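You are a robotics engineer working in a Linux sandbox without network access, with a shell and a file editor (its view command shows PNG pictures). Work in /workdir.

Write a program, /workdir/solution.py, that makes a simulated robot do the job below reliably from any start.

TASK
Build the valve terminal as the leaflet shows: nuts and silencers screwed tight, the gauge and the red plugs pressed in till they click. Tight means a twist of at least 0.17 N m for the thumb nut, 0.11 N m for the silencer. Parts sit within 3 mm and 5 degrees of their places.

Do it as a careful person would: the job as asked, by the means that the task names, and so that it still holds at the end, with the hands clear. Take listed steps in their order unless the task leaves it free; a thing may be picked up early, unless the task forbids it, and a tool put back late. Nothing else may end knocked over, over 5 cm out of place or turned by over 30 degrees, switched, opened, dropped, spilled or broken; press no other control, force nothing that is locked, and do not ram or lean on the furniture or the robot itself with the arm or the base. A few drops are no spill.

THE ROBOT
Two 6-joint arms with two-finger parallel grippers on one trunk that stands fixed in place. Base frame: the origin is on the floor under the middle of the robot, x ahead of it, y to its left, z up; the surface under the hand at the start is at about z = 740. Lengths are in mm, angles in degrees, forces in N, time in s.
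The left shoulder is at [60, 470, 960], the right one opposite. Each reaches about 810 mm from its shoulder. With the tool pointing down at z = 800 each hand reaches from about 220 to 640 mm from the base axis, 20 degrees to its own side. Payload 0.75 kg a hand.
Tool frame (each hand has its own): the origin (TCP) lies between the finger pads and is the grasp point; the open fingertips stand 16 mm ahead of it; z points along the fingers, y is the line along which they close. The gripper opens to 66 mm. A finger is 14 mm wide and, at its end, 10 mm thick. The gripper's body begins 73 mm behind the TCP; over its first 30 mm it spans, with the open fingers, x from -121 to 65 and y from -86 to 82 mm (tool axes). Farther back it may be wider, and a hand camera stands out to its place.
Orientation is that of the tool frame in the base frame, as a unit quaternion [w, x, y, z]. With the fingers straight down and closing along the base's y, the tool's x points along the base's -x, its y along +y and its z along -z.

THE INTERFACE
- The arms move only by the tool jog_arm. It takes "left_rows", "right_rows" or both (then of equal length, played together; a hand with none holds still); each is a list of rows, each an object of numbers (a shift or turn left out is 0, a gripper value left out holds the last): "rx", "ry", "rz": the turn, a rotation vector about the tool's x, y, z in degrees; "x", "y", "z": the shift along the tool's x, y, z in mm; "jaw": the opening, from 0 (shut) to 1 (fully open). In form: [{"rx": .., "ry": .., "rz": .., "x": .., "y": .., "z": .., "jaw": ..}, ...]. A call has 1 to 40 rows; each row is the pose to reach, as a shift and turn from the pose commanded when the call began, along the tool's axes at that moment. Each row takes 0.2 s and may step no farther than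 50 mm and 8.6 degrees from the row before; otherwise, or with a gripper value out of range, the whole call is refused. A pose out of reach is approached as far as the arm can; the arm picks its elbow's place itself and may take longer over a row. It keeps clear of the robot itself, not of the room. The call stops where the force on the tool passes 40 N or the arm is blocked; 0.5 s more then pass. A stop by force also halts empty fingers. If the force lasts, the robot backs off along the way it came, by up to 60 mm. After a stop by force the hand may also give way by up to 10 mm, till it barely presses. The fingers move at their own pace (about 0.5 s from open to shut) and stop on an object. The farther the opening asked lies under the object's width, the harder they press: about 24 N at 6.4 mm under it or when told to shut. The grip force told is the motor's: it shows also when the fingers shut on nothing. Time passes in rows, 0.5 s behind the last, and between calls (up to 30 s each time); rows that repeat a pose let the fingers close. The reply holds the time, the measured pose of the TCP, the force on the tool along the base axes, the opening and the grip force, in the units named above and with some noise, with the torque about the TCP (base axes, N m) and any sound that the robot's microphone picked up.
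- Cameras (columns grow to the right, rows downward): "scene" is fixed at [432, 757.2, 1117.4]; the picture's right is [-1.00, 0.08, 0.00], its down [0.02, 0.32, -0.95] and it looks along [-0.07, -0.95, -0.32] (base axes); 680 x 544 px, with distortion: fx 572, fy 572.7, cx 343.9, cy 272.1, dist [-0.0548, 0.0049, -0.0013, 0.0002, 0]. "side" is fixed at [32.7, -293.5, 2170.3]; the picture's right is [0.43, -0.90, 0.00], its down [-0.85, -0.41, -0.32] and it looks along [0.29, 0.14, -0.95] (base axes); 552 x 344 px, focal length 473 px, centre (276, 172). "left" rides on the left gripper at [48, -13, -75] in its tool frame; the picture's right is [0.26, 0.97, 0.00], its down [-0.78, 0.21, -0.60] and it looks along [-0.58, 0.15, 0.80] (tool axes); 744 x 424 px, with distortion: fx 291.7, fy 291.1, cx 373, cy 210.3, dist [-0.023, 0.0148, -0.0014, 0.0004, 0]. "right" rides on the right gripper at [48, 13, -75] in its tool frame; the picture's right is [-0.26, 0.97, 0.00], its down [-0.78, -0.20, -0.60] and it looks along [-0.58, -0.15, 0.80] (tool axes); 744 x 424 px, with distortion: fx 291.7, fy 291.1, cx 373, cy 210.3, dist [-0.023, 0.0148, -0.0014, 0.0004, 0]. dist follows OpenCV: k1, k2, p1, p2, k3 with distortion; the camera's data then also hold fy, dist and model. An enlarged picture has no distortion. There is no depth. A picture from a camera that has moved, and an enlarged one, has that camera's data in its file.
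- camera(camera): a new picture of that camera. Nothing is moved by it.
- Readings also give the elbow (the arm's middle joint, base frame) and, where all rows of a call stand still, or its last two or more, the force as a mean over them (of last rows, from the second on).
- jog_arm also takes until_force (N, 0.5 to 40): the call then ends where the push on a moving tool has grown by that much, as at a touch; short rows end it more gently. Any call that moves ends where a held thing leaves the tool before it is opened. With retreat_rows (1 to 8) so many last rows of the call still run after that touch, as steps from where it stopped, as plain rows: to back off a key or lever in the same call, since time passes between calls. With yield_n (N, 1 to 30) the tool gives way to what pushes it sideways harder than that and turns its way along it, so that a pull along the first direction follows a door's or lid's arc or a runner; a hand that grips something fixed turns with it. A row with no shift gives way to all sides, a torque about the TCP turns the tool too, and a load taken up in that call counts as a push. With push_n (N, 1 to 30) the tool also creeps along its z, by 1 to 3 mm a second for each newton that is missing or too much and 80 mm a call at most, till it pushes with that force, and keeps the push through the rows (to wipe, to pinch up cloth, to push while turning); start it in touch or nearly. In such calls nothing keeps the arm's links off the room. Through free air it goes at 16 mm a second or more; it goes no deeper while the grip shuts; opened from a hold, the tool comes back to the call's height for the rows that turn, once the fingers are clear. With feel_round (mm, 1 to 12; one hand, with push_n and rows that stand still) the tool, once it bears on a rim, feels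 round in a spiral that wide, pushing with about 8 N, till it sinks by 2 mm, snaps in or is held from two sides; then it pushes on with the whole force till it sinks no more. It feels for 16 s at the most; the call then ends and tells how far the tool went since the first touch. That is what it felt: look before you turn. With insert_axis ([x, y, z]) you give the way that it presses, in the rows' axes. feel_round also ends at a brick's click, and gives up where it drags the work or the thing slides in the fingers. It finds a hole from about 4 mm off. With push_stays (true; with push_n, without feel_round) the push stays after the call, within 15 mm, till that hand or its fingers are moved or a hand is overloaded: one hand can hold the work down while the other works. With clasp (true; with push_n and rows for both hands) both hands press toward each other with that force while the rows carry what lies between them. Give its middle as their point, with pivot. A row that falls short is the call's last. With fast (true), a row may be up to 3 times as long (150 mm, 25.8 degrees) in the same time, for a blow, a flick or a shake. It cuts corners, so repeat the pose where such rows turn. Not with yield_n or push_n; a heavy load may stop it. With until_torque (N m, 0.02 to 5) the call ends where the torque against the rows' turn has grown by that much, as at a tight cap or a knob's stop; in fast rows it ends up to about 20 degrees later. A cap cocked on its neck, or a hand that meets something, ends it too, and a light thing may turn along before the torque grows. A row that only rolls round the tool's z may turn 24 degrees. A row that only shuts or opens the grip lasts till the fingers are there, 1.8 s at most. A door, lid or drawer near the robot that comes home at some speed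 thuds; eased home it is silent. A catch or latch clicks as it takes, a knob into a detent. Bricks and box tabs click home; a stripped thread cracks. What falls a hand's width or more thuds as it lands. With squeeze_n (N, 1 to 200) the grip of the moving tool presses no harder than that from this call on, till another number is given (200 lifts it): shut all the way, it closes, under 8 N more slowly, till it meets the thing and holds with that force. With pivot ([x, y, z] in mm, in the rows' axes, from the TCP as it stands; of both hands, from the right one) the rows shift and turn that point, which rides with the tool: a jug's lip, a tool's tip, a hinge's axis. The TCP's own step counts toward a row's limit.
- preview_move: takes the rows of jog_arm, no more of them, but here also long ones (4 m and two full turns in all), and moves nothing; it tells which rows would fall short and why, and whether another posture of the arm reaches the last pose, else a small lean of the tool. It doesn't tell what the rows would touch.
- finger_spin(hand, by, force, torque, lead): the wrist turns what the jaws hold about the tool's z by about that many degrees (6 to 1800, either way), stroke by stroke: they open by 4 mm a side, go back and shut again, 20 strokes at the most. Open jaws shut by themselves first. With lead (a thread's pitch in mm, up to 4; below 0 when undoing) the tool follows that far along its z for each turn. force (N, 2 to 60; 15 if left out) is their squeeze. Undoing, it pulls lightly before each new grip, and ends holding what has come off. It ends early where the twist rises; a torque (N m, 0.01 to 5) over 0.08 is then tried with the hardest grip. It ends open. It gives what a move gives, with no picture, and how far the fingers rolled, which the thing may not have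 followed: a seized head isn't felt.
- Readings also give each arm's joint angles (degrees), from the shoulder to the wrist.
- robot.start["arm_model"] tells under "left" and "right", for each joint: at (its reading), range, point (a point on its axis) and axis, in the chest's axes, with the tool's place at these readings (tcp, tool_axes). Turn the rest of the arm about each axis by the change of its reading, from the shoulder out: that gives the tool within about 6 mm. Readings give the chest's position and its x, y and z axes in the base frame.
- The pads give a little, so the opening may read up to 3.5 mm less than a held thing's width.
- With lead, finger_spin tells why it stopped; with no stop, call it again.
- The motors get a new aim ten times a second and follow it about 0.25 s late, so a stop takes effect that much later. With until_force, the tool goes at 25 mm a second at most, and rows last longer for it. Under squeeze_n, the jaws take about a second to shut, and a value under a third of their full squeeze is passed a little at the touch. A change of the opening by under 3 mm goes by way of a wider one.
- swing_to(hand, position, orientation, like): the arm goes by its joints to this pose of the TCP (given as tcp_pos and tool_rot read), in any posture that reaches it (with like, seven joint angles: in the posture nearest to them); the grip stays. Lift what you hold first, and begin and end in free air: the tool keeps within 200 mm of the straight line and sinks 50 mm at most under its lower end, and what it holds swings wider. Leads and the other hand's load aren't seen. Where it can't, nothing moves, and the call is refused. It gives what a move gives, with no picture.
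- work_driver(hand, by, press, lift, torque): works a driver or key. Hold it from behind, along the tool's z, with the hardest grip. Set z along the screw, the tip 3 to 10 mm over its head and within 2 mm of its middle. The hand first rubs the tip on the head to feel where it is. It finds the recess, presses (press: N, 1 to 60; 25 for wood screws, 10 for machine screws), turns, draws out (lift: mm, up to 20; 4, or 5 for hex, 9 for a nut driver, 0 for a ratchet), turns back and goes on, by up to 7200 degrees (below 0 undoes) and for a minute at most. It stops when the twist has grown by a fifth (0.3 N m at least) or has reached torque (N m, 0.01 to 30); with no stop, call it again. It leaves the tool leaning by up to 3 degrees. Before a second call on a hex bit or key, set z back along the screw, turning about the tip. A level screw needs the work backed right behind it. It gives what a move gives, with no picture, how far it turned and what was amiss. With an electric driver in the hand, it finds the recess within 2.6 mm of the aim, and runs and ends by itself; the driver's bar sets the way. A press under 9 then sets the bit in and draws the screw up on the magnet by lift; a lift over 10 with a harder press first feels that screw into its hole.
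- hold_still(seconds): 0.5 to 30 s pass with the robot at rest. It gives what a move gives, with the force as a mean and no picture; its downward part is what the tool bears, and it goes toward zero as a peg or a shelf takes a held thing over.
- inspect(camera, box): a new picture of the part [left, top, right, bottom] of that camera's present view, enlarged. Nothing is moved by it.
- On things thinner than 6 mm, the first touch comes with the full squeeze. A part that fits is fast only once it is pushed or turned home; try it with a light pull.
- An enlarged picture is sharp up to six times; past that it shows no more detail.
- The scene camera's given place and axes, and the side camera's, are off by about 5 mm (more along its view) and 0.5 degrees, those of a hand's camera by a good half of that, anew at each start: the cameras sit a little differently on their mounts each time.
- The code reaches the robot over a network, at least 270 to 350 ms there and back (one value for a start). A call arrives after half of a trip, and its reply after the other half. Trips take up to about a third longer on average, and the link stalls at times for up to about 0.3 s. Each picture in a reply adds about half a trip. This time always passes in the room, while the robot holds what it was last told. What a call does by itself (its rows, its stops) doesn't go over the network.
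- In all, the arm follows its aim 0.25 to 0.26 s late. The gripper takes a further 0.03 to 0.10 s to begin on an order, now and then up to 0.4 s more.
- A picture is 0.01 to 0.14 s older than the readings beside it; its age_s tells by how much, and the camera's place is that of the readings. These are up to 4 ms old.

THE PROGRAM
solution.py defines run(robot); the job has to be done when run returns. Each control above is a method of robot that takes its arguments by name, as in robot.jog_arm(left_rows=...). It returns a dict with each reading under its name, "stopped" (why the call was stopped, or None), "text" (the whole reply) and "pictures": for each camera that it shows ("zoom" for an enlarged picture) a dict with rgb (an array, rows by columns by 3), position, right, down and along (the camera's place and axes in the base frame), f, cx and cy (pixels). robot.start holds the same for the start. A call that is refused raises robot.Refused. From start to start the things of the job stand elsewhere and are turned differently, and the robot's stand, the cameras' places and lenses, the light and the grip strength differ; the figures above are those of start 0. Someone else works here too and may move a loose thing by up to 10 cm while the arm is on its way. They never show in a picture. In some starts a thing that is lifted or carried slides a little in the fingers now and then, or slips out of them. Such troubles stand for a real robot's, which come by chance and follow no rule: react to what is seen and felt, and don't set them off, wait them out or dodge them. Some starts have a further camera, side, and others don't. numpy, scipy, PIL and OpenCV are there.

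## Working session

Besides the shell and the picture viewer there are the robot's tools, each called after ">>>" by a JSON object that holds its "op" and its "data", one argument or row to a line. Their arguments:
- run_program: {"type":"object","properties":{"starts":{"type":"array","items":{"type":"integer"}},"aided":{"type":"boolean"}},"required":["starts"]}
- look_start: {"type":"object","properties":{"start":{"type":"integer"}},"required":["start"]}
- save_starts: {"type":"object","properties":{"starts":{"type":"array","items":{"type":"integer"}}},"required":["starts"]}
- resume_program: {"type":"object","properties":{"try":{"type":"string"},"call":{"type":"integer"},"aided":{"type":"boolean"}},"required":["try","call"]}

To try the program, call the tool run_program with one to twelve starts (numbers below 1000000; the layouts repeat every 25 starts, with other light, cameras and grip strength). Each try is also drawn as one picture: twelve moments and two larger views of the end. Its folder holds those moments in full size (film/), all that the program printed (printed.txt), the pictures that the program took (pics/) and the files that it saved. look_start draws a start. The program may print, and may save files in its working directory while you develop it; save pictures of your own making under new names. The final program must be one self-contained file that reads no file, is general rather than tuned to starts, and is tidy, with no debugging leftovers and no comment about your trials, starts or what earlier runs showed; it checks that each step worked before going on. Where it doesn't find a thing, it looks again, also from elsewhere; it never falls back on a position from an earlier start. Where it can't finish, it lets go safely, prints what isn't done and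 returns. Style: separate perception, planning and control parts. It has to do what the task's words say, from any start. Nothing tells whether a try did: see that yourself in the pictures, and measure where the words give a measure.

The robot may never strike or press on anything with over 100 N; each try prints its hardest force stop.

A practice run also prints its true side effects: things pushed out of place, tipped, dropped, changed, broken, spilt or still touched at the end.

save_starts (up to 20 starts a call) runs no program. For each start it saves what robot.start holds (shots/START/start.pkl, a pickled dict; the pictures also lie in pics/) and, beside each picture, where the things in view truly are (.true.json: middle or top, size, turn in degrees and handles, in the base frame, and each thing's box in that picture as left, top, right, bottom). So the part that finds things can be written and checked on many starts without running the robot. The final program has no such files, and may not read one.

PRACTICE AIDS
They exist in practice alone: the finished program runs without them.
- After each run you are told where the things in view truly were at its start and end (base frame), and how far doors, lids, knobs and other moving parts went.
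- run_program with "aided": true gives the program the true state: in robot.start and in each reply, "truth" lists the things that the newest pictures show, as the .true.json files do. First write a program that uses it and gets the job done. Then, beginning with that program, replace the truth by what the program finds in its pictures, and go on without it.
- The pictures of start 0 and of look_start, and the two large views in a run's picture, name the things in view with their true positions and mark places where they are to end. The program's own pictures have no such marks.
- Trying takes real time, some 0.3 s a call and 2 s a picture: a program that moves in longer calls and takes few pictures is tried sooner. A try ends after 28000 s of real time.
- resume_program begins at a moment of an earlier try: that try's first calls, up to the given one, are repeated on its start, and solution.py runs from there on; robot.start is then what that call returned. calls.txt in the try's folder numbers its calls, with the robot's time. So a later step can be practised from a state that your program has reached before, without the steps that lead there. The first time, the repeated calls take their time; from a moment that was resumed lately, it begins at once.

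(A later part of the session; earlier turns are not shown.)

>>> {"op": "run_program", "data": {
  "starts": [303,304,305,307,308,309,314,316,318,320,321,322]
}}

```text
start 303: the program ran to its end; ended at 2391 s after 1254 calls; force stops 0; side effects: none; picture: runs/033_start303/film.png
truly, at the start (base frame, mm): solenoid valve middle [446.0, 131.0, 763.0], turned -74.0 degrees; solenoid valve middle [507.0, -75.0, 763.0], turned 158.0 degrees; blanking block middle [645.0, 274.0, 757.0], turned 42.0 degrees; solenoid valve middle [491.0, 207.0, 763.0], turned -134.0 degrees; solenoid valve middle [372.0, 250.0, 763.0], turned -47.0 degrees; clamp bar middle [584.0, 68.0, 745.0], turned 117.0 degrees; thumb nut middle [568.0, -248.0, 749.0], turned -24.0 degrees; silencer middle [332.0, -307.0, 762.0], turned 151.0 degrees; blanking plug middle [374.0, -412.0, 754.0], turned -164.0 degrees; thumb nut middle [516.0, -208.0, 749.0], turned 102.0 degrees; silencer middle [731.0, -384.0, 762.0], turned 124.0 degrees; blanking plug middle [323.0, -79.0, 754.0], turned -92.0 degrees; pressure gauge middle [570.0, -97.0, 757.0], turned 69.0 degrees
truly, at the end (base frame, mm): solenoid valve middle [424.0, 18.0, 799.0], turned -89.0 degrees; solenoid valve middle [424.0, -10.0, 799.0], turned -89.0 degrees; blanking block middle [425.0, -38.0, 793.0], turned -92.0 degrees; solenoid valve middle [424.0, -66.0, 799.0], turned -90.0 degrees; solenoid valve middle [425.0, -94.0, 799.0], turned -89.0 degrees; clamp bar middle [414.0, -37.0, 811.0], turned 90.0 degrees; thumb nut middle [414.0, 52.0, 825.0], turned -52.0 degrees; silencer middle [436.0, -178.0, 792.0], turned -6.0 degrees; blanking plug middle [377.0, -38.0, 791.0], turned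 -151.0 degrees; thumb nut middle [414.0, -128.0, 825.0], turned -138.0 degrees; silencer middle [358.0, -178.0, 792.0], turned -135.0 degrees; blanking plug middle [353.0, -38.0, 791.0], turned -65.0 degrees; pressure gauge middle [397.0, -218.0, 785.0], turned -91.0 degrees; light sensor middle [603.0, 502.0, 770.0], turned -90.0 degrees; reflector middle [659.0, 502.0, 773.0], turned -90.0 degrees
The valve terminal is built.

start 304: the program ran to its end; ended at 2330 s after 1237 calls; force stops 0; side effects: none; picture: runs/033_start304/film.png
truly, at the start (base frame, mm): solenoid valve middle [543.0, 119.0, 763.0], turned -178.0 degrees; solenoid valve middle [481.0, -185.0, 763.0], turned -10.0 degrees; blanking block middle [551.0, -45.0, 757.0], turned 136.0 degrees; solenoid valve middle [397.0, 154.0, 763.0], turned -167.0 degrees; solenoid valve middle [311.0, 137.0, 763.0], turned -66.0 degrees; clamp bar middle [699.0, 171.0, 745.0], turned 172.0 degrees; thumb nut middle [489.0, 128.0, 749.0], turned -101.0 degrees; silencer middle [457.0, -293.0, 762.0], turned -43.0 degrees; blanking plug middle [532.0, -354.0, 754.0], turned 6.0 degrees; thumb nut middle [551.0, -207.0, 749.0], turned 135.0 degrees; silencer middle [573.0, -315.0, 762.0], turned -49.0 degrees; blanking plug middle [563.0, -277.0, 754.0], turned -148.0 degrees; pressure gauge middle [272.0, -395.0, 757.0], turned 120.0 degrees
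truly, at the end (base frame, mm): solenoid valve middle [373.0, -66.0, 799.0], turned -91.0 degrees; solenoid valve middle [374.0, -10.0, 799.0], turned -91.0 degrees; blanking block middle [374.0, -38.0, 793.0], turned -90.0 degrees; solenoid valve middle [374.0, 18.0, 799.0], turned -90.0 degrees; solenoid valve middle [374.0, -94.0, 799.0], turned -91.0 degrees; clamp bar middle [364.0, -38.0, 811.0], turned 90.0 degrees; thumb nut middle [364.0, 52.0, 825.0], turned 169.0 degrees; silencer middle [386.0, -178.0, 792.0], turned 75.0 degrees; blanking plug middle [327.0, -38.0, 791.0], turned 21.0 degrees; thumb nut middle [364.0, -128.0, 825.0], turned -104.0 degrees; silencer middle [308.0, -178.0, 792.0], turned -59.0 degrees; blanking plug middle [303.0, -38.0, 791.0], turned -162.0 degrees; pressure gauge middle [347.0, -218.0, 785.0], turned -91.0 degrees; light sensor middle [554.0, 502.0, 770.0], turned -90.0 degrees; reflector middle [609.0, 502.0, 773.0], turned -90.0 degrees; side guide middle [637.0, 576.0, 749.0], turned 0.0 degrees
Trouble with the blanking block on place 3: the blanking block does not show in the fingers.
The valve terminal is built.

start 305: the program did not end by itself; ended at 1703 s after 884 calls; force stops 1, the hardest at 40 N; side effects: none; picture: runs/033_start305/film.png
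truly, at the start (base frame, mm): solenoid valve middle [331.0, 195.0, 763.0], turned -38.0 degrees; solenoid valve middle [342.0, 111.0, 763.0], turned 154.0 degrees; blanking block middle [536.0, 244.0, 757.0], turned -44.0 degrees; solenoid valve middle [634.0, 159.0, 763.0], turned -96.0 degrees; solenoid valve middle [469.0, 123.0, 763.0], turned 155.0 degrees; clamp bar middle [523.0, -90.0, 745.0], turned 122.0 degrees; thumb nut middle [281.0, -397.0, 749.0], turned -73.0 degrees; silencer middle [428.0, -363.0, 762.0], turned 105.0 degrees; blanking plug middle [363.0, -521.0, 754.0], turned -117.0 degrees; thumb nut middle [516.0, -232.0, 749.0], turned 77.0 degrees; silencer middle [267.0, -281.0, 762.0], turned -65.0 degrees; blanking plug middle [385.0, -339.0, 754.0], turned -97.0 degrees; pressure gauge middle [285.0, -486.0, 757.0], turned 177.0 degrees
truly, at the end (base frame, mm): solenoid valve middle [374.0, -32.0, 799.0], turned -90.0 degrees; solenoid valve middle [375.0, -60.0, 799.0], turned -90.0 degrees; blanking block middle [374.0, -88.0, 793.0], turned -91.0 degrees; solenoid valve middle [374.0, -116.0, 799.0], turned -89.0 degrees; solenoid valve middle [374.0, -144.0, 799.0], turned -91.0 degrees; clamp bar middle [364.0, -89.0, 811.0], turned 90.0 degrees; thumb nut middle [281.0, -397.0, 749.0], turned -73.0 degrees; silencer middle [428.0, -363.0, 762.0], turned 105.0 degrees; blanking plug middle [363.0, -521.0, 754.0], turned -117.0 degrees; thumb nut middle [364.0, 2.0, 831.0], turned -14.0 degrees; silencer middle [267.0, -281.0, 762.0], turned -65.0 degrees; blanking plug middle [385.0, -339.0, 754.0], turned -97.0 degrees; pressure gauge middle [285.0, -486.0, 757.0], turned 177.0 degrees; light sensor middle [554.0, 452.0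, 770.0], turned -90.0 degrees; reflector middle [609.0, 452.0, 773.0], turned -90.0 degrees; side guide middle [637.0, 526.0, 749.0], turned 0.0 degrees
Trouble with the blue valve on place 1: the left arm did not get where it should (stopped in row 12 (left hand): the held thing left the tool; the commanded pose is now the measured one).
Trouble with the orange valve on place 5: the right arm did not get where it should (stopped in row 8 (right hand): the held thing left the tool; the commanded pose is now the measured one).

start 307: the program ran to its end; ended at 2470 s after 1243 calls; force stops 0; side effects: none; picture: runs/033_start307/film.png
truly, at the start (base frame, mm): solenoid valve middle [676.0, 257.0, 763.0], turned -120.0 degrees; solenoid valve middle [348.0, 157.0, 763.0], turned 170.0 degrees; blanking block middle [458.0, 190.0, 757.0], turned 45.0 degrees; solenoid valve middle [448.0, 264.0, 763.0], turned -25.0 degrees; solenoid valve middle [397.0, 180.0, 763.0], turned 179.0 degrees; clamp bar middle [584.0, 91.0, 745.0], turned -47.0 degrees; thumb nut middle [317.0, 37.0, 749.0], turned -149.0 degrees; silencer middle [507.0, -80.0, 762.0], turned 109.0 degrees; blanking plug middle [387.0, -522.0, 754.0], turned 85.0 degrees; thumb nut middle [573.0, -110.0, 749.0], turned -166.0 degrees; silencer middle [400.0, -296.0, 762.0], turned -171.0 degrees; blanking plug middle [316.0, -268.0, 754.0], turned -150.0 degrees; pressure gauge middle [562.0, -205.0, 757.0], turned 75.0 degrees
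truly, at the end (base frame, mm): solenoid valve middle [424.0, -66.0, 799.0], turned -90.0 degrees; solenoid valve middle [424.0, -10.0, 799.0], turned -89.0 degrees; blanking block middle [424.0, -38.0, 793.0], turned -90.0 degrees; solenoid valve middle [424.0, 18.0, 799.0], turned -90.0 degrees; solenoid valve middle [424.0, -94.0, 799.0], turned -91.0 degrees; clamp bar middle [413.0, -37.0, 811.0], turned -90.0 degrees; thumb nut middle [414.0, 52.0, 825.0], turned 15.0 degrees; silencer middle [358.0, -178.0, 792.0], turned 105.0 degrees; blanking plug middle [353.0, -38.0, 791.0], turned 85.0 degrees; thumb nut middle [414.0, -128.0, 825.0], turned -82.0 degrees; silencer middle [436.0, -178.0, 792.0], turned 40.0 degrees; blanking plug middle [377.0, -38.0, 791.0], turned -180.0 degrees; pressure gauge middle [397.0, -218.0, 785.0], turned -90.0 degrees; light sensor middle [604.0, 502.0, 770.0], turned -90.0 degrees; reflector middle [659.0, 502.0, 773.0], turned -90.0 degrees
Trouble with the blanking block on place 3: the blanking block is not where it was.
The valve terminal is built.

start 308: the program ran to its end; ended at 2712 s after 1428 calls; force stops 0; side effects: none; picture: runs/033_start308/film.png
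truly, at the start (base frame, mm): solenoid valve middle [309.0, 215.0, 763.0], turned 6.0 degrees; solenoid valve middle [419.0, 241.0, 763.0], turned -146.0 degrees; blanking block middle [520.0, -2.0, 757.0], turned 118.0 degrees; solenoid valve middle [384.0, 148.0, 763.0], turned -108.0 degrees; solenoid valve middle [464.0, -89.0, 763.0], turned 131.0 degrees; clamp bar middle [549.0, 139.0, 745.0], turned -105.0 degrees; thumb nut middle [643.0, -462.0, 749.0], turned 110.0 degrees; silencer middle [357.0, -557.0, 762.0], turned 171.0 degrees; blanking plug middle [274.0, -474.0, 754.0], turned 30.0 degrees; thumb nut middle [456.0, -148.0, 749.0], turned -149.0 degrees; silencer middle [455.0, -319.0, 750.0], turned -86.0 degrees; blanking plug middle [541.0, -338.0, 754.0], turned 25.0 degrees; pressure gauge middle [504.0, -249.0, 757.0], turned -40.0 degrees; leaflet middle [743.0, -209.0, 873.0], turned -94.0 degrees
truly, at the end (base frame, mm): solenoid valve middle [374.0, -32.0, 799.0], turned -90.0 degrees; solenoid valve middle [374.0, -60.0, 799.0], turned -90.0 degrees; blanking block middle [374.0, -88.0, 793.0], turned -90.0 degrees; solenoid valve middle [374.0, -116.0, 799.0], turned -90.0 degrees; solenoid valve middle [374.0, -144.0, 799.0], turned -91.0 degrees; clamp bar middle [364.0, -88.0, 811.0], turned -90.0 degrees; thumb nut middle [364.0, -178.0, 825.0], turned -167.0 degrees; silencer middle [386.0, -228.0, 792.0], turned -50.0 degrees; blanking plug middle [303.0, -88.0, 791.0], turned 28.0 degrees; thumb nut middle [364.0, 2.0, 825.0], turned -130.0 degrees; silencer middle [308.0, -228.0, 792.0], turned 17.0 degrees; blanking plug middle [327.0, -88.0, 791.0], turned -3.0 degrees; pressure gauge middle [347.0, -268.0, 785.0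], turned -91.0 degrees; light sensor middle [554.0, 452.0, 770.0], turned -90.0 degrees; reflector middle [609.0, 452.0, 773.0], turned -90.0 degrees; side guide middle [637.0, 526.0, 749.0], turned 0.0 degrees
Trouble with the green valve on place 2: the right arm did not get where it should (stopped in row 8 (right hand): the held thing left the tool; the commanded pose is now the measured one).
Trouble with the orange valve on place 5: the right arm did not get where it should (stopped in row 8 (right hand): the held thing left the tool; the commanded pose is now the measured one).
Trouble with the clamp bar over the studs: the left arm did not get where it should (stopped in row 8 (left hand): the held thing left the tool; the commanded pose is now the measured one).
The valve terminal is built.

start 309: the program ran to its end; ended at 2261 s after 1131 calls; force stops 0; side effects: none; picture: runs/033_start309/film.png
truly, at the start (base frame, mm): solenoid valve middle [302.0, 107.0, 763.0], turned 133.0 degrees; solenoid valve middle [397.0, 100.0, 763.0], turned 156.0 degrees; blanking block middle [438.0, 16.0, 757.0], turned 8.0 degrees; solenoid valve middle [494.0, 176.0, 763.0], turned 30.0 degrees; solenoid valve middle [410.0, 195.0, 763.0], turned -46.0 degrees; clamp bar middle [536.0, -49.0, 745.0], turned 90.0 degrees; thumb nut middle [570.0, -417.0, 749.0], turned -6.0 degrees; silencer middle [406.0, -364.0, 762.0], turned 63.0 degrees; blanking plug middle [540.0, -215.0, 754.0], turned 172.0 degrees; thumb nut middle [491.0, -168.0, 749.0], turned 123.0 degrees; silencer middle [526.0, -267.0, 762.0], turned -13.0 degrees; blanking plug middle [494.0, -307.0, 754.0], turned -15.0 degrees; pressure gauge middle [335.0, -365.0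, 757.0], turned -47.0 degrees; leaflet middle [745.0, -58.0, 873.0], turned -88.0 degrees
truly, at the end (base frame, mm): solenoid valve middle [374.0, -116.0, 799.0], turned -89.0 degrees; solenoid valve middle [374.0, -60.0, 799.0], turned -90.0 degrees; blanking block middle [374.0, -88.0, 793.0], turned -90.0 degrees; solenoid valve middle [374.0, -32.0, 799.0], turned -90.0 degrees; solenoid valve middle [374.0, -144.0, 799.0], turned -90.0 degrees; clamp bar middle [364.0, -88.0, 811.0], turned 90.0 degrees; thumb nut middle [364.0, 2.0, 825.0], turned -37.0 degrees; silencer middle [308.0, -228.0, 792.0], turned 32.0 degrees; blanking plug middle [303.0, -88.0, 791.0], turned 155.0 degrees; thumb nut middle [364.0, -178.0, 825.0], turned 170.0 degrees; silencer middle [386.0, -228.0, 792.0], turned 108.0 degrees; blanking plug middle [327.0, -88.0, 791.0], turned -29.0 degrees; pressure gauge middle [347.0, -268.0, 785.0], turned -91.0 degrees; light sensor middle [554.0, 452.0, 770.0], turned -90.0 degrees; reflector middle [609.0, 452.0, 773.0], turned -90.0 degrees; side guide middle [637.0, 526.0, 749.0], turned 0.0 degrees
The valve terminal is built.

start 314: the program ran to its end; ended at 2530 s after 1325 calls; force stops 0; side effects: none; picture: runs/033_start314/film.png
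truly, at the start (base frame, mm): solenoid valve middle [450.0, 174.0, 763.0], turned -87.0 degrees; solenoid valve middle [737.0, 171.0, 763.0], turned 58.0 degrees; blanking block middle [468.0, 240.0, 757.0], turned 133.0 degrees; solenoid valve middle [376.0, 221.0, 763.0], turned -20.0 degrees; solenoid valve middle [622.0, 26.0, 763.0], turned 113.0 degrees; clamp bar middle [553.0, -52.0, 745.0], turned 94.0 degrees; thumb nut middle [577.0, 199.0, 749.0], turned -22.0 degrees; silencer middle [512.0, -274.0, 762.0], turned -114.0 degrees; blanking plug middle [366.0, -478.0, 754.0], turned 180.0 degrees; thumb nut middle [330.0, -331.0, 749.0], turned 107.0 degrees; silencer middle [344.0, -418.0, 762.0], turned 165.0 degrees; blanking plug middle [387.0, -515.0, 754.0], turned 165.0 degrees; pressure gauge middle [599.0, -272.0, 757.0], turned 35.0 degrees
truly, at the end (base frame, mm): solenoid valve middle [424.0, -66.0, 799.0], turned -89.0 degrees; solenoid valve middle [424.0, -10.0, 799.0], turned -89.0 degrees; blanking block middle [424.0, -38.0, 793.0], turned -88.0 degrees; solenoid valve middle [424.0, 18.0, 799.0], turned -90.0 degrees; solenoid valve middle [424.0, -94.0, 799.0], turned -92.0 degrees; clamp bar middle [413.0, -39.0, 811.0], turned 90.0 degrees; thumb nut middle [414.0, 52.0, 825.0], turned 141.0 degrees; silencer middle [436.0, -178.0, 792.0], turned 22.0 degrees; blanking plug middle [353.0, -38.0, 791.0], turned 179.0 degrees; thumb nut middle [414.0, -128.0, 825.0], turned -139.0 degrees; silencer middle [358.0, -178.0, 792.0], turned -176.0 degrees; blanking plug middle [377.0, -38.0, 791.0], turned 163.0 degrees; pressure gauge middle [397.0, -218.0, 785.0], turned -91.0 degrees; light sensor middle [604.0, 502.0, 770.0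], turned -90.0 degrees; reflector middle [659.0, 502.0, 773.0], turned -90.0 degrees
Trouble with the blanking block on place 3: the blanking block is not where it was.
Trouble with the gauge in its port: the right arm did not get where it should (stopped in row 8 (right hand): the held thing left the tool; the commanded pose is now the measured one).
The valve terminal is built.

start 316: the program ran to its end; ended at 2387 s after 1279 calls; force stops 0; side effects: none; picture: runs/033_start316/film.png
truly, at the start (base frame, mm): solenoid valve middle [631.0, 217.0, 763.0], turned 5.0 degrees; solenoid valve middle [357.0, 222.0, 763.0], turned -50.0 degrees; blanking block middle [524.0, -30.0, 757.0], turned -166.0 degrees; solenoid valve middle [351.0, 130.0, 763.0], turned -153.0 degrees; solenoid valve middle [613.0, 64.0, 763.0], turned 97.0 degrees; clamp bar middle [496.0, 226.0, 745.0], turned -102.0 degrees; thumb nut middle [582.0, -488.0, 749.0], turned -55.0 degrees; silencer middle [503.0, -116.0, 762.0], turned 98.0 degrees; blanking plug middle [572.0, -166.0, 754.0], turned 162.0 degrees; thumb nut middle [633.0, -372.0, 749.0], turned -161.0 degrees; silencer middle [615.0, -413.0, 750.0], turned -86.0 degrees; blanking plug middle [429.0, -522.0, 754.0], turned -173.0 degrees; pressure gauge middle [332.0, -384.0, 757.0], turned -28.0 degrees
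truly, at the end (base frame, mm): solenoid valve middle [424.0, -66.0, 799.0], turned -91.0 degrees; solenoid valve middle [424.0, -10.0, 799.0], turned -91.0 degrees; blanking block middle [424.0, -38.0, 793.0], turned -90.0 degrees; solenoid valve middle [424.0, 18.0, 799.0], turned -90.0 degrees; solenoid valve middle [424.0, -94.0, 799.0], turned -91.0 degrees; clamp bar middle [413.0, -37.0, 811.0], turned 90.0 degrees; thumb nut middle [414.0, -128.0, 825.0], turned 45.0 degrees; silencer middle [436.0, -178.0, 792.0], turned -122.0 degrees; blanking plug middle [353.0, -38.0, 791.0], turned 157.0 degrees; thumb nut middle [414.0, 52.0, 825.0], turned 129.0 degrees; silencer middle [358.0, -178.0, 792.0], turned -1.0 degrees; blanking plug middle [377.0, -38.0, 791.0], turned 171.0 degrees; pressure gauge middle [397.0, -218.0, 785.0], turned -91.0 degrees; light sensor middle [604.0, 502.0, 770.0], turned -90.0 degrees; reflector middle [659.0, 502.0, 773.0], turned -90.0 degrees
The valve terminal is built.

start 318: the program ran to its end; ended at 2150 s after 1179 calls; force stops 0; side effects: none; picture: runs/033_start318/film.png
truly, at the start (base frame, mm): solenoid valve middle [473.0, 223.0, 763.0], turned -152.0 degrees; solenoid valve middle [352.0, 191.0, 763.0], turned 171.0 degrees; blanking block middle [614.0, 224.0, 757.0], turned -42.0 degrees; solenoid valve middle [367.0, 101.0, 763.0], turned 153.0 degrees; solenoid valve middle [574.0, 147.0, 763.0], turned -5.0 degrees; clamp bar middle [532.0, 46.0, 745.0], turned -17.0 degrees; thumb nut middle [456.0, -121.0, 749.0], turned -80.0 degrees; silencer middle [582.0, -359.0, 762.0], turned -76.0 degrees; blanking plug middle [268.0, -257.0, 754.0], turned -146.0 degrees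; thumb nut middle [299.0, -436.0, 749.0], turned 32.0 degrees; silencer middle [529.0, -290.0, 762.0], turned 174.0 degrees; blanking plug middle [540.0, -542.0, 754.0], turned 24.0 degrees; pressure gauge middle [430.0, -188.0, 757.0], turned 10.0 degrees
truly, at the end (base frame, mm): solenoid valve middle [374.0, -32.0, 799.0], turned -90.0 degrees; solenoid valve middle [374.0, -60.0, 799.0], turned -90.0 degrees; blanking block middle [374.0, -88.0, 793.0], turned -91.0 degrees; solenoid valve middle [374.0, -116.0, 799.0], turned -90.0 degrees; solenoid valve middle [374.0, -144.0, 799.0], turned -90.0 degrees; clamp bar middle [364.0, -88.0, 811.0], turned -90.0 degrees; thumb nut middle [364.0, -178.0, 825.0], turned -79.0 degrees; silencer middle [308.0, -228.0, 792.0], turned -60.0 degrees; blanking plug middle [303.0, -88.0, 791.0], turned -131.0 degrees; thumb nut middle [364.0, 2.0, 825.0], turned 68.0 degrees; silencer middle [386.0, -228.0, 792.0], turned -62.0 degrees; blanking plug middle [327.0, -88.0, 791.0], turned 10.0 degrees; pressure gauge middle [347.0, -268.0, 785.0], turned -92.0 degrees; light sensor middle [554.0, 452.0, 770.0], turned -90.0 degrees; reflector middle [609.0, 452.0, 773.0], turned -90.0 degrees; side guide middle [637.0, 526.0, 749.0], turned 0.0 degrees
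Trouble with the orange valve on place 5: the right arm did not get where it should (stopped in row 8 (right hand): the held thing left the tool; the commanded pose is now the measured one).
The valve terminal is built.

start 320: the program ran to its end; ended at 2591 s after 1350 calls; force stops 0; side effects: none; picture: runs/033_start320/film.png
truly, at the start (base frame, mm): solenoid valve middle [513.0, 208.0, 763.0], turned 120.0 degrees; solenoid valve middle [490.0, 133.0, 763.0], turned 31.0 degrees; blanking block middle [616.0, 255.0, 757.0], turned -110.0 degrees; solenoid valve middle [349.0, 175.0, 763.0], turned 81.0 degrees; solenoid valve middle [416.0, 207.0, 763.0], turned 176.0 degrees; clamp bar middle [573.0, -8.0, 745.0], turned 79.0 degrees; thumb nut middle [534.0, -258.0, 749.0], turned -86.0 degrees; silencer middle [359.0, -537.0, 762.0], turned 6.0 degrees; blanking plug middle [326.0, -241.0, 754.0], turned 173.0 degrees; thumb nut middle [583.0, -157.0, 749.0], turned 41.0 degrees; silencer middle [488.0, -530.0, 762.0], turned -75.0 degrees; blanking plug middle [516.0, -30.0, 754.0], turned 70.0 degrees; pressure gauge middle [337.0, -347.0, 757.0], turned -165.0 degrees
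truly, at the end (base frame, mm): solenoid valve middle [424.0, -66.0, 799.0], turned -91.0 degrees; solenoid valve middle [424.0, -10.0, 799.0], turned -89.0 degrees; blanking block middle [424.0, -38.0, 793.0], turned -91.0 degrees; solenoid valve middle [424.0, 18.0, 799.0], turned -90.0 degrees; solenoid valve middle [424.0, -94.0, 799.0], turned -89.0 degrees; clamp bar middle [413.0, -38.0, 811.0], turned 90.0 degrees; thumb nut middle [414.0, -128.0, 825.0], turned 29.0 degrees; silencer middle [358.0, -178.0, 792.0], turned 26.0 degrees; blanking plug middle [377.0, -38.0, 791.0], turned 172.0 degrees; thumb nut middle [414.0, 52.0, 825.0], turned 118.0 degrees; silencer middle [436.0, -178.0, 792.0], turned 64.0 degrees; blanking plug middle [353.0, -38.0, 791.0], turned 17.0 degrees; pressure gauge middle [397.0, -218.0, 785.0], turned -90.0 degrees; light sensor middle [604.0, 502.0, 770.0], turned -90.0 degrees; reflector middle [659.0, 502.0, 773.0], turned -90.0 degrees
Trouble with the thumb nut on the left stud: the thumb nut does not show in the fingers.
The valve terminal is built.

start 321: the program ran to its end; ended at 2206 s after 1175 calls; force stops 0; side effects: none; picture: runs/033_start321/film.png
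truly, at the start (base frame, mm): solenoid valve middle [417.0, 160.0, 763.0], turned 45.0 degrees; solenoid valve middle [386.0, 269.0, 763.0], turned 48.0 degrees; blanking block middle [487.0, 157.0, 757.0], turned -93.0 degrees; solenoid valve middle [597.0, 271.0, 763.0], turned 73.0 degrees; solenoid valve middle [600.0, 176.0, 763.0], turned 126.0 degrees; clamp bar middle [571.0, -82.0, 745.0], turned -114.0 degrees; thumb nut middle [623.0, -434.0, 749.0], turned -163.0 degrees; silencer middle [568.0, -229.0, 762.0], turned 112.0 degrees; blanking plug middle [514.0, -213.0, 754.0], turned -177.0 degrees; thumb nut middle [328.0, -400.0, 749.0], turned -93.0 degrees; silencer middle [611.0, -290.0, 762.0], turned 2.0 degrees; blanking plug middle [526.0, -279.0, 754.0], turned -79.0 degrees; pressure gauge middle [634.0, -217.0, 757.0], turned -92.0 degrees
truly, at the end (base frame, mm): solenoid valve middle [424.0, 18.0, 799.0], turned -90.0 degrees; solenoid valve middle [424.0, -10.0, 799.0], turned -89.0 degrees; blanking block middle [424.0, -38.0, 793.0], turned -90.0 degrees; solenoid valve middle [424.0, -66.0, 799.0], turned -91.0 degrees; solenoid valve middle [424.0, -94.0, 799.0], turned -90.0 degrees; clamp bar middle [414.0, -39.0, 811.0], turned -90.0 degrees; thumb nut middle [414.0, 52.0, 825.0], turned 169.0 degrees; silencer middle [436.0, -178.0, 792.0], turned -126.0 degrees; blanking plug middle [353.0, -38.0, 791.0], turned -172.0 degrees; thumb nut middle [414.0, -128.0, 825.0], turned 28.0 degrees; silencer middle [358.0, -178.0, 792.0], turned 5.0 degrees; blanking plug middle [377.0, -38.0, 791.0], turned -107.0 degrees; pressure gauge middle [397.0, -218.0, 785.0], turned -90.0 degrees; light sensor middle [603.0, 502.0, 770.0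], turned -90.0 degrees; reflector middle [659.0, 502.0, 773.0], turned -90.0 degrees
The valve terminal is built.

start 322: the program ran to its end; ended at 2540 s after 1331 calls; force stops 0; side effects: none; picture: runs/033_start322/film.png
truly, at the start (base frame, mm): solenoid valve middle [298.0, 172.0, 763.0], turned -75.0 degrees; solenoid valve middle [556.0, -227.0, 763.0], turned 154.0 degrees; blanking block middle [579.0, 100.0, 757.0], turned 48.0 degrees; solenoid valve middle [456.0, 97.0, 763.0], turned -136.0 degrees; solenoid valve middle [404.0, 154.0, 763.0], turned -85.0 degrees; clamp bar middle [516.0, -107.0, 745.0], turned 25.0 degrees; thumb nut middle [559.0, -401.0, 749.0], turned 75.0 degrees; silencer middle [455.0, -190.0, 762.0], turned -109.0 degrees; blanking plug middle [525.0, -19.0, 754.0], turned -154.0 degrees; thumb nut middle [472.0, 9.0, 749.0], turned -58.0 degrees; silencer middle [296.0, -421.0, 762.0], turned 46.0 degrees; blanking plug middle [544.0, -517.0, 754.0], turned 176.0 degrees; pressure gauge middle [468.0, -290.0, 757.0], turned 134.0 degrees
truly, at the end (base frame, mm): solenoid valve middle [374.0, -32.0, 799.0], turned -90.0 degrees; solenoid valve middle [374.0, -60.0, 799.0], turned -90.0 degrees; blanking block middle [374.0, -88.0, 793.0], turned -88.0 degrees; solenoid valve middle [374.0, -116.0, 799.0], turned -89.0 degrees; solenoid valve middle [374.0, -144.0, 799.0], turned -91.0 degrees; clamp bar middle [364.0, -88.0, 811.0], turned 90.0 degrees; thumb nut middle [364.0, 2.0, 825.0], turned 100.0 degrees; silencer middle [386.0, -228.0, 792.0], turned 28.0 degrees; blanking plug middle [303.0, -88.0, 791.0], turned -165.0 degrees; thumb nut middle [364.0, -178.0, 825.0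], turned -105.0 degrees; silencer middle [308.0, -228.0, 792.0], turned 122.0 degrees; blanking plug middle [327.0, -88.0, 791.0], turned 158.0 degrees; pressure gauge middle [347.0, -268.0, 785.0], turned -91.0 degrees; light sensor middle [554.0, 452.0, 770.0], turned -90.0 degrees; reflector middle [609.0, 452.0, 773.0], turned -90.0 degrees; side guide middle [637.0, 526.0, 749.0], turned 0.0 degrees
The valve terminal is built.
```

```bash
cd /workdir; ls runs/033_start305; tail -5 runs/033_start305/calls.txt | cut -c1-400; echo; cat runs/033_start305/printed.txt | tail -30; free -m
```

```text
calls.txt
film
film.png
log.pkl
pics
printed.txt
solution.py
880 1696.6 s camera
881 1697.2 s inspect
882 1701.4 s jog_arm
883 1701.7 s camera
884 1702.3 s inspect

Trouble with the blue valve on place 1: the left arm did not get where it should (stopped in row 12 (left hand): the held thing left the tool; the commanded pose is now the measured one).
Trouble with the orange valve on place 5: the right arm did not get where it should (stopped in row 8 (right hand): the held thing left the tool; the commanded pose is now the measured one).
               total        used        free      shared  buff/cache   available
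Mem:            3987         378        3556          13         305        3609
Swap:              0           0           0
```

```bash
cd /workdir; wc -l src/*
```

```text
     7 src/00_head.txt
   260 src/10_geometry.py
   174 src/20_parts.py
    81 src/25_robot.py
   252 src/30_fit.py
   247 src/35_detect.py
    89 src/37_search.py
   125 src/42_calibration.py
   134 src/44_world.py
   179 src/46_eye.py
   345 src/50_plan.py
   261 src/60_arm.py
   372 src/70_skills.py
   250 src/80_job.py
  2776 total
```

```bash
cd /workdir; ls -la runs/033_start305 runs/033_start304; cat exp/dev.py; cat exp/cfg.py; cat nt; cat tmp/logs.py
```

```text
runs/033_start304:
total 108956
drwxr-xr-x   4 agent agent      4096 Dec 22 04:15 .
drwxr-xr-x 142 agent agent      4096 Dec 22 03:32 ..
-rw-r--r--   1 agent agent     25913 Jan  1  1970 calls.txt
drwxr-xr-x   2 agent agent      4096 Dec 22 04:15 film
-rw-r--r--   1 agent agent   1196037 Jan  1  1970 film.png
-rw-r--r--   1 agent agent 110093629 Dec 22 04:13 log.pkl
-rw-r--r--   1 agent agent     61177 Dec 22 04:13 notes.txt
drwxr-xr-x   2 agent agent     20480 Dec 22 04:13 pics
-rw-r--r--   1 agent agent       122 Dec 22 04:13 printed.txt
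-rw-r--r--   1 agent agent    142638 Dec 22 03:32 solution.py

runs/033_start305:
total 100588
drwxr-xr-x   4 agent agent      4096 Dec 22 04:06 .
drwxr-xr-x 142 agent agent      4096 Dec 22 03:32 ..
-rw-r--r--   1 agent agent     18082 Jan  1  1970 calls.txt
drwxr-xr-x   2 agent agent      4096 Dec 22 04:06 film
-rw-r--r--   1 agent agent   1239583 Jan  1  1970 film.png
-rw-r--r--   1 agent agent 101550828 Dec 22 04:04 log.pkl
drwxr-xr-x   2 agent agent     20480 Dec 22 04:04 pics
-rw-r--r--   1 agent agent       379 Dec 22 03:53 printed.txt
-rw-r--r--   1 agent agent    142638 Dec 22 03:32 solution.py


# ---- development only ----
import pickle, time, traceback
np.set_printoptions(precision=2, suppress=True, linewidth=200)
NOTES = []
CLOCK = [0, 0.0]
TRUTH = []
TIME_CAP = [1e9]
def note(*a):
    import io
    s = io.StringIO(); print('[%d %.0f]' % tuple(CLOCK), *[round(x, 2) if isinstance(x, float) else x for x in a], file=s); NOTES.append(s.getvalue())
def pack(reply):
    r = dict(reply)
    if r.get('pictures'):
        r['pictures'] = {k: {**{a: b for a, b in p.items() if a != 'rgb'}, 'png': cv2.imencode('.png', np.ascontiguousarray(p['rgb'][:, :, ::-1]), [cv2.IMWRITE_PNG_COMPRESSION, 1])[1]} for k, p in r['pictures'].items()}
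    return r
def unpack(reply):
    r = dict(reply)
    if r.get('pictures'):
        r['pictures'] = {k: {**p, 'rgb': cv2.imdecode(p['png'], 1)[:, :, ::-1]} for k, p in r['pictures'].items()}
    return r
class EndOfLog(BaseException): pass
def load_log(run):
    import glob
    with open(glob.glob('/workdir/runs/%s*/log.pkl' % run)[0], 'rb') as f:
        while True:
            try: x = pickle.load(f)
            except EOFError: return
            if isinstance(x, list): yield from x
            else: yield x
class Recorder:
    """Logs calls; the first `upto` calls are answered from an old log."""
    def __init__(s, robot, old=None, upto=0):
        s.robot, s.old, s.upto, s.n = robot, old, upto, 0
        s.start = unpack(next(old)[2]) if old else robot.start
        s.Refused = robot.Refused if robot else ValueError
        s.file = open('log.pkl', 'wb') if robot else None
        s.write(('start', {}, pack(s.start)))
    def write(s, entry):
        s.n += 1
        if s.file: pickle.dump(entry, s.file); s.file.flush()
    def __getattr__(s, name):
        def call(**kw):
            n = s.n; CLOCK[0] = n
            if n <= s.upto:
                entry = next(s.old, None)
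                if entry is None: raise EndOfLog()
                if entry[0] != name: note('REPLAY DIFFERS', n, name, entry[0]); print(NOTES[-1]); raise EndOfLog()
                s.write(entry); r = entry[2]
                if isinstance(r, str): raise s.Refused(r)
                r = unpack(r)
            else:
                if s.robot is None: raise EndOfLog()
                try: r = getattr(s.robot, name)(**kw)
                except s.Refused as e:
                    s.write((name, kw, str(e))); note('REFUSED', name, e); raise
                s.write((name, kw, pack(r)))
            if 'time' in r: CLOCK[1] = r['time']
            if name == 'camera': TRUTH[:] = r.get('truth') or []
            if name == 'inspect': TRUTH.extend(r.get('truth') or [])
            if CLOCK[1] > TIME_CAP[0]: print('time cap'); raise EndOfLog()
            extra = [l for l in r.get('text', '').split('\n') if l and not l.startswith(('time', 'left_', 'right_', 'chest', 'left joints allow', 'right joints allow', 'truth', 'stops so far'))]
            if extra and name not in ('camera', 'inspect'): note('TEXT', name, ' | '.join(extra)[:400])
            return r
        return call
REPLAY = None
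def dev_run(robot, job):
    old, upto = (load_log(REPLAY[0]), REPLAY[1]) if REPLAY else (None, 0)
    rec = Recorder(robot, old, upto)
    try: job(rec)
    except EndOfLog: pass
    except Exception: note(traceback.format_exc()); print(traceback.format_exc()[-400:])
    finally:
        note('CPU', time.process_time())
        if robot is not None: open('notes.txt', 'w').write(''.join(NOTES))
    return rec
DEV_STOP = True
DRAW = None
SHAPE_NAMES = {id(MANIFOLD): 'manifold', **{id(k.shape): k.name for k in KINDS}}
def draw(pic, bodies, others, up):
    im = pic.rgb[:, :, ::-1].copy()
    for i, b in enumerate(bodies):
        s = sample_edges(pic, b, bodies[:i] + bodies[i + 1:] + others, up, 3, 1)
        for p, c in zip(s.pixels, s.contrast):
            q = np.round(p).astype(int); im[q[1], q[0]] = (0, 255, 255) if np.linalg.norm(c) > 10 else (255, 0, 255)
    return im
def note_fit(eye, shape, guess, fit, others):
    note('fit', SHAPE_NAMES[id(shape)], fit.support, fit.samples, pose_twist(inverse(guess) @ fit.frame))
    if DRAW and DRAW[0] <= CLOCK[0] <= DRAW[1]:
        for k, pic in enumerate(eye.pictures):
            cv2.imwrite('/workdir/tmp/v/%04d_%d_%s_%d.png' % (CLOCK[0], len(NOTES), SHAPE_NAMES[id(shape)].split()[0], k), draw(pic, [Body(shape, fit.frame)], others, inverse(eye.camera)[:3, 2]))
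def note_truth(tag, kind, frame, eye):
    names = {BAR: 'clamp bar', NUT: 'thumb nut', SILENCER: 'silencer', PLUG: 'blanking plug', GAUGE: 'pressure gauge', BLANK: 'blanking block'}
    items = [t for t in TRUTH if t['name'] == names.get(kind, 'solenoid valve')]
    if frame is None: note('truth', tag, kind.name, 'unseen', [(t['centre'], t['yaw'], t['tilt']) for t in items][:3])
    elif items:
        middle = apply(frame, kind.shape.middle); t = min(items, key=lambda t: np.linalg.norm(middle - t['centre']))
        note('truth', tag, eye.hand, kind.name, middle - t['centre'], 'yaw', wrap(heading(frame[:, 0]) - t['yaw'] - 90), 'tilt', angle_between(frame[:3, 2], Z), t['tilt'], t['centre'], t['yaw'])
TIME_CAP[0] = 4000
#!/bin/bash
# nt RUN from to [pattern to drop]
awk -v a=$2 -v b=$3 '{n=substr($1,2)+0; if ($1 ~ /^\[[0-9]+$/) on=(n>=a && n<=b); if (on) print}' /workdir/runs/$1*/notes.txt | grep -v -E "${4:-steer|match|arrive|fit|held|so far: [0-9]*, the hardest at [0-9]* N$}" | sed 's/  */ /g; s/\[ /[/g; s/ \]/]/g' | cut -c1-230
import pickle,glob
def load(run):
    L=[]
    with open(glob.glob('/workdir/runs/%s*/log.pkl'%run)[0],'rb') as f:
        while True:
            try: x=pickle.load(f)
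            except EOFError: return L
            if isinstance(x,list): return x
            L.append(x)
```

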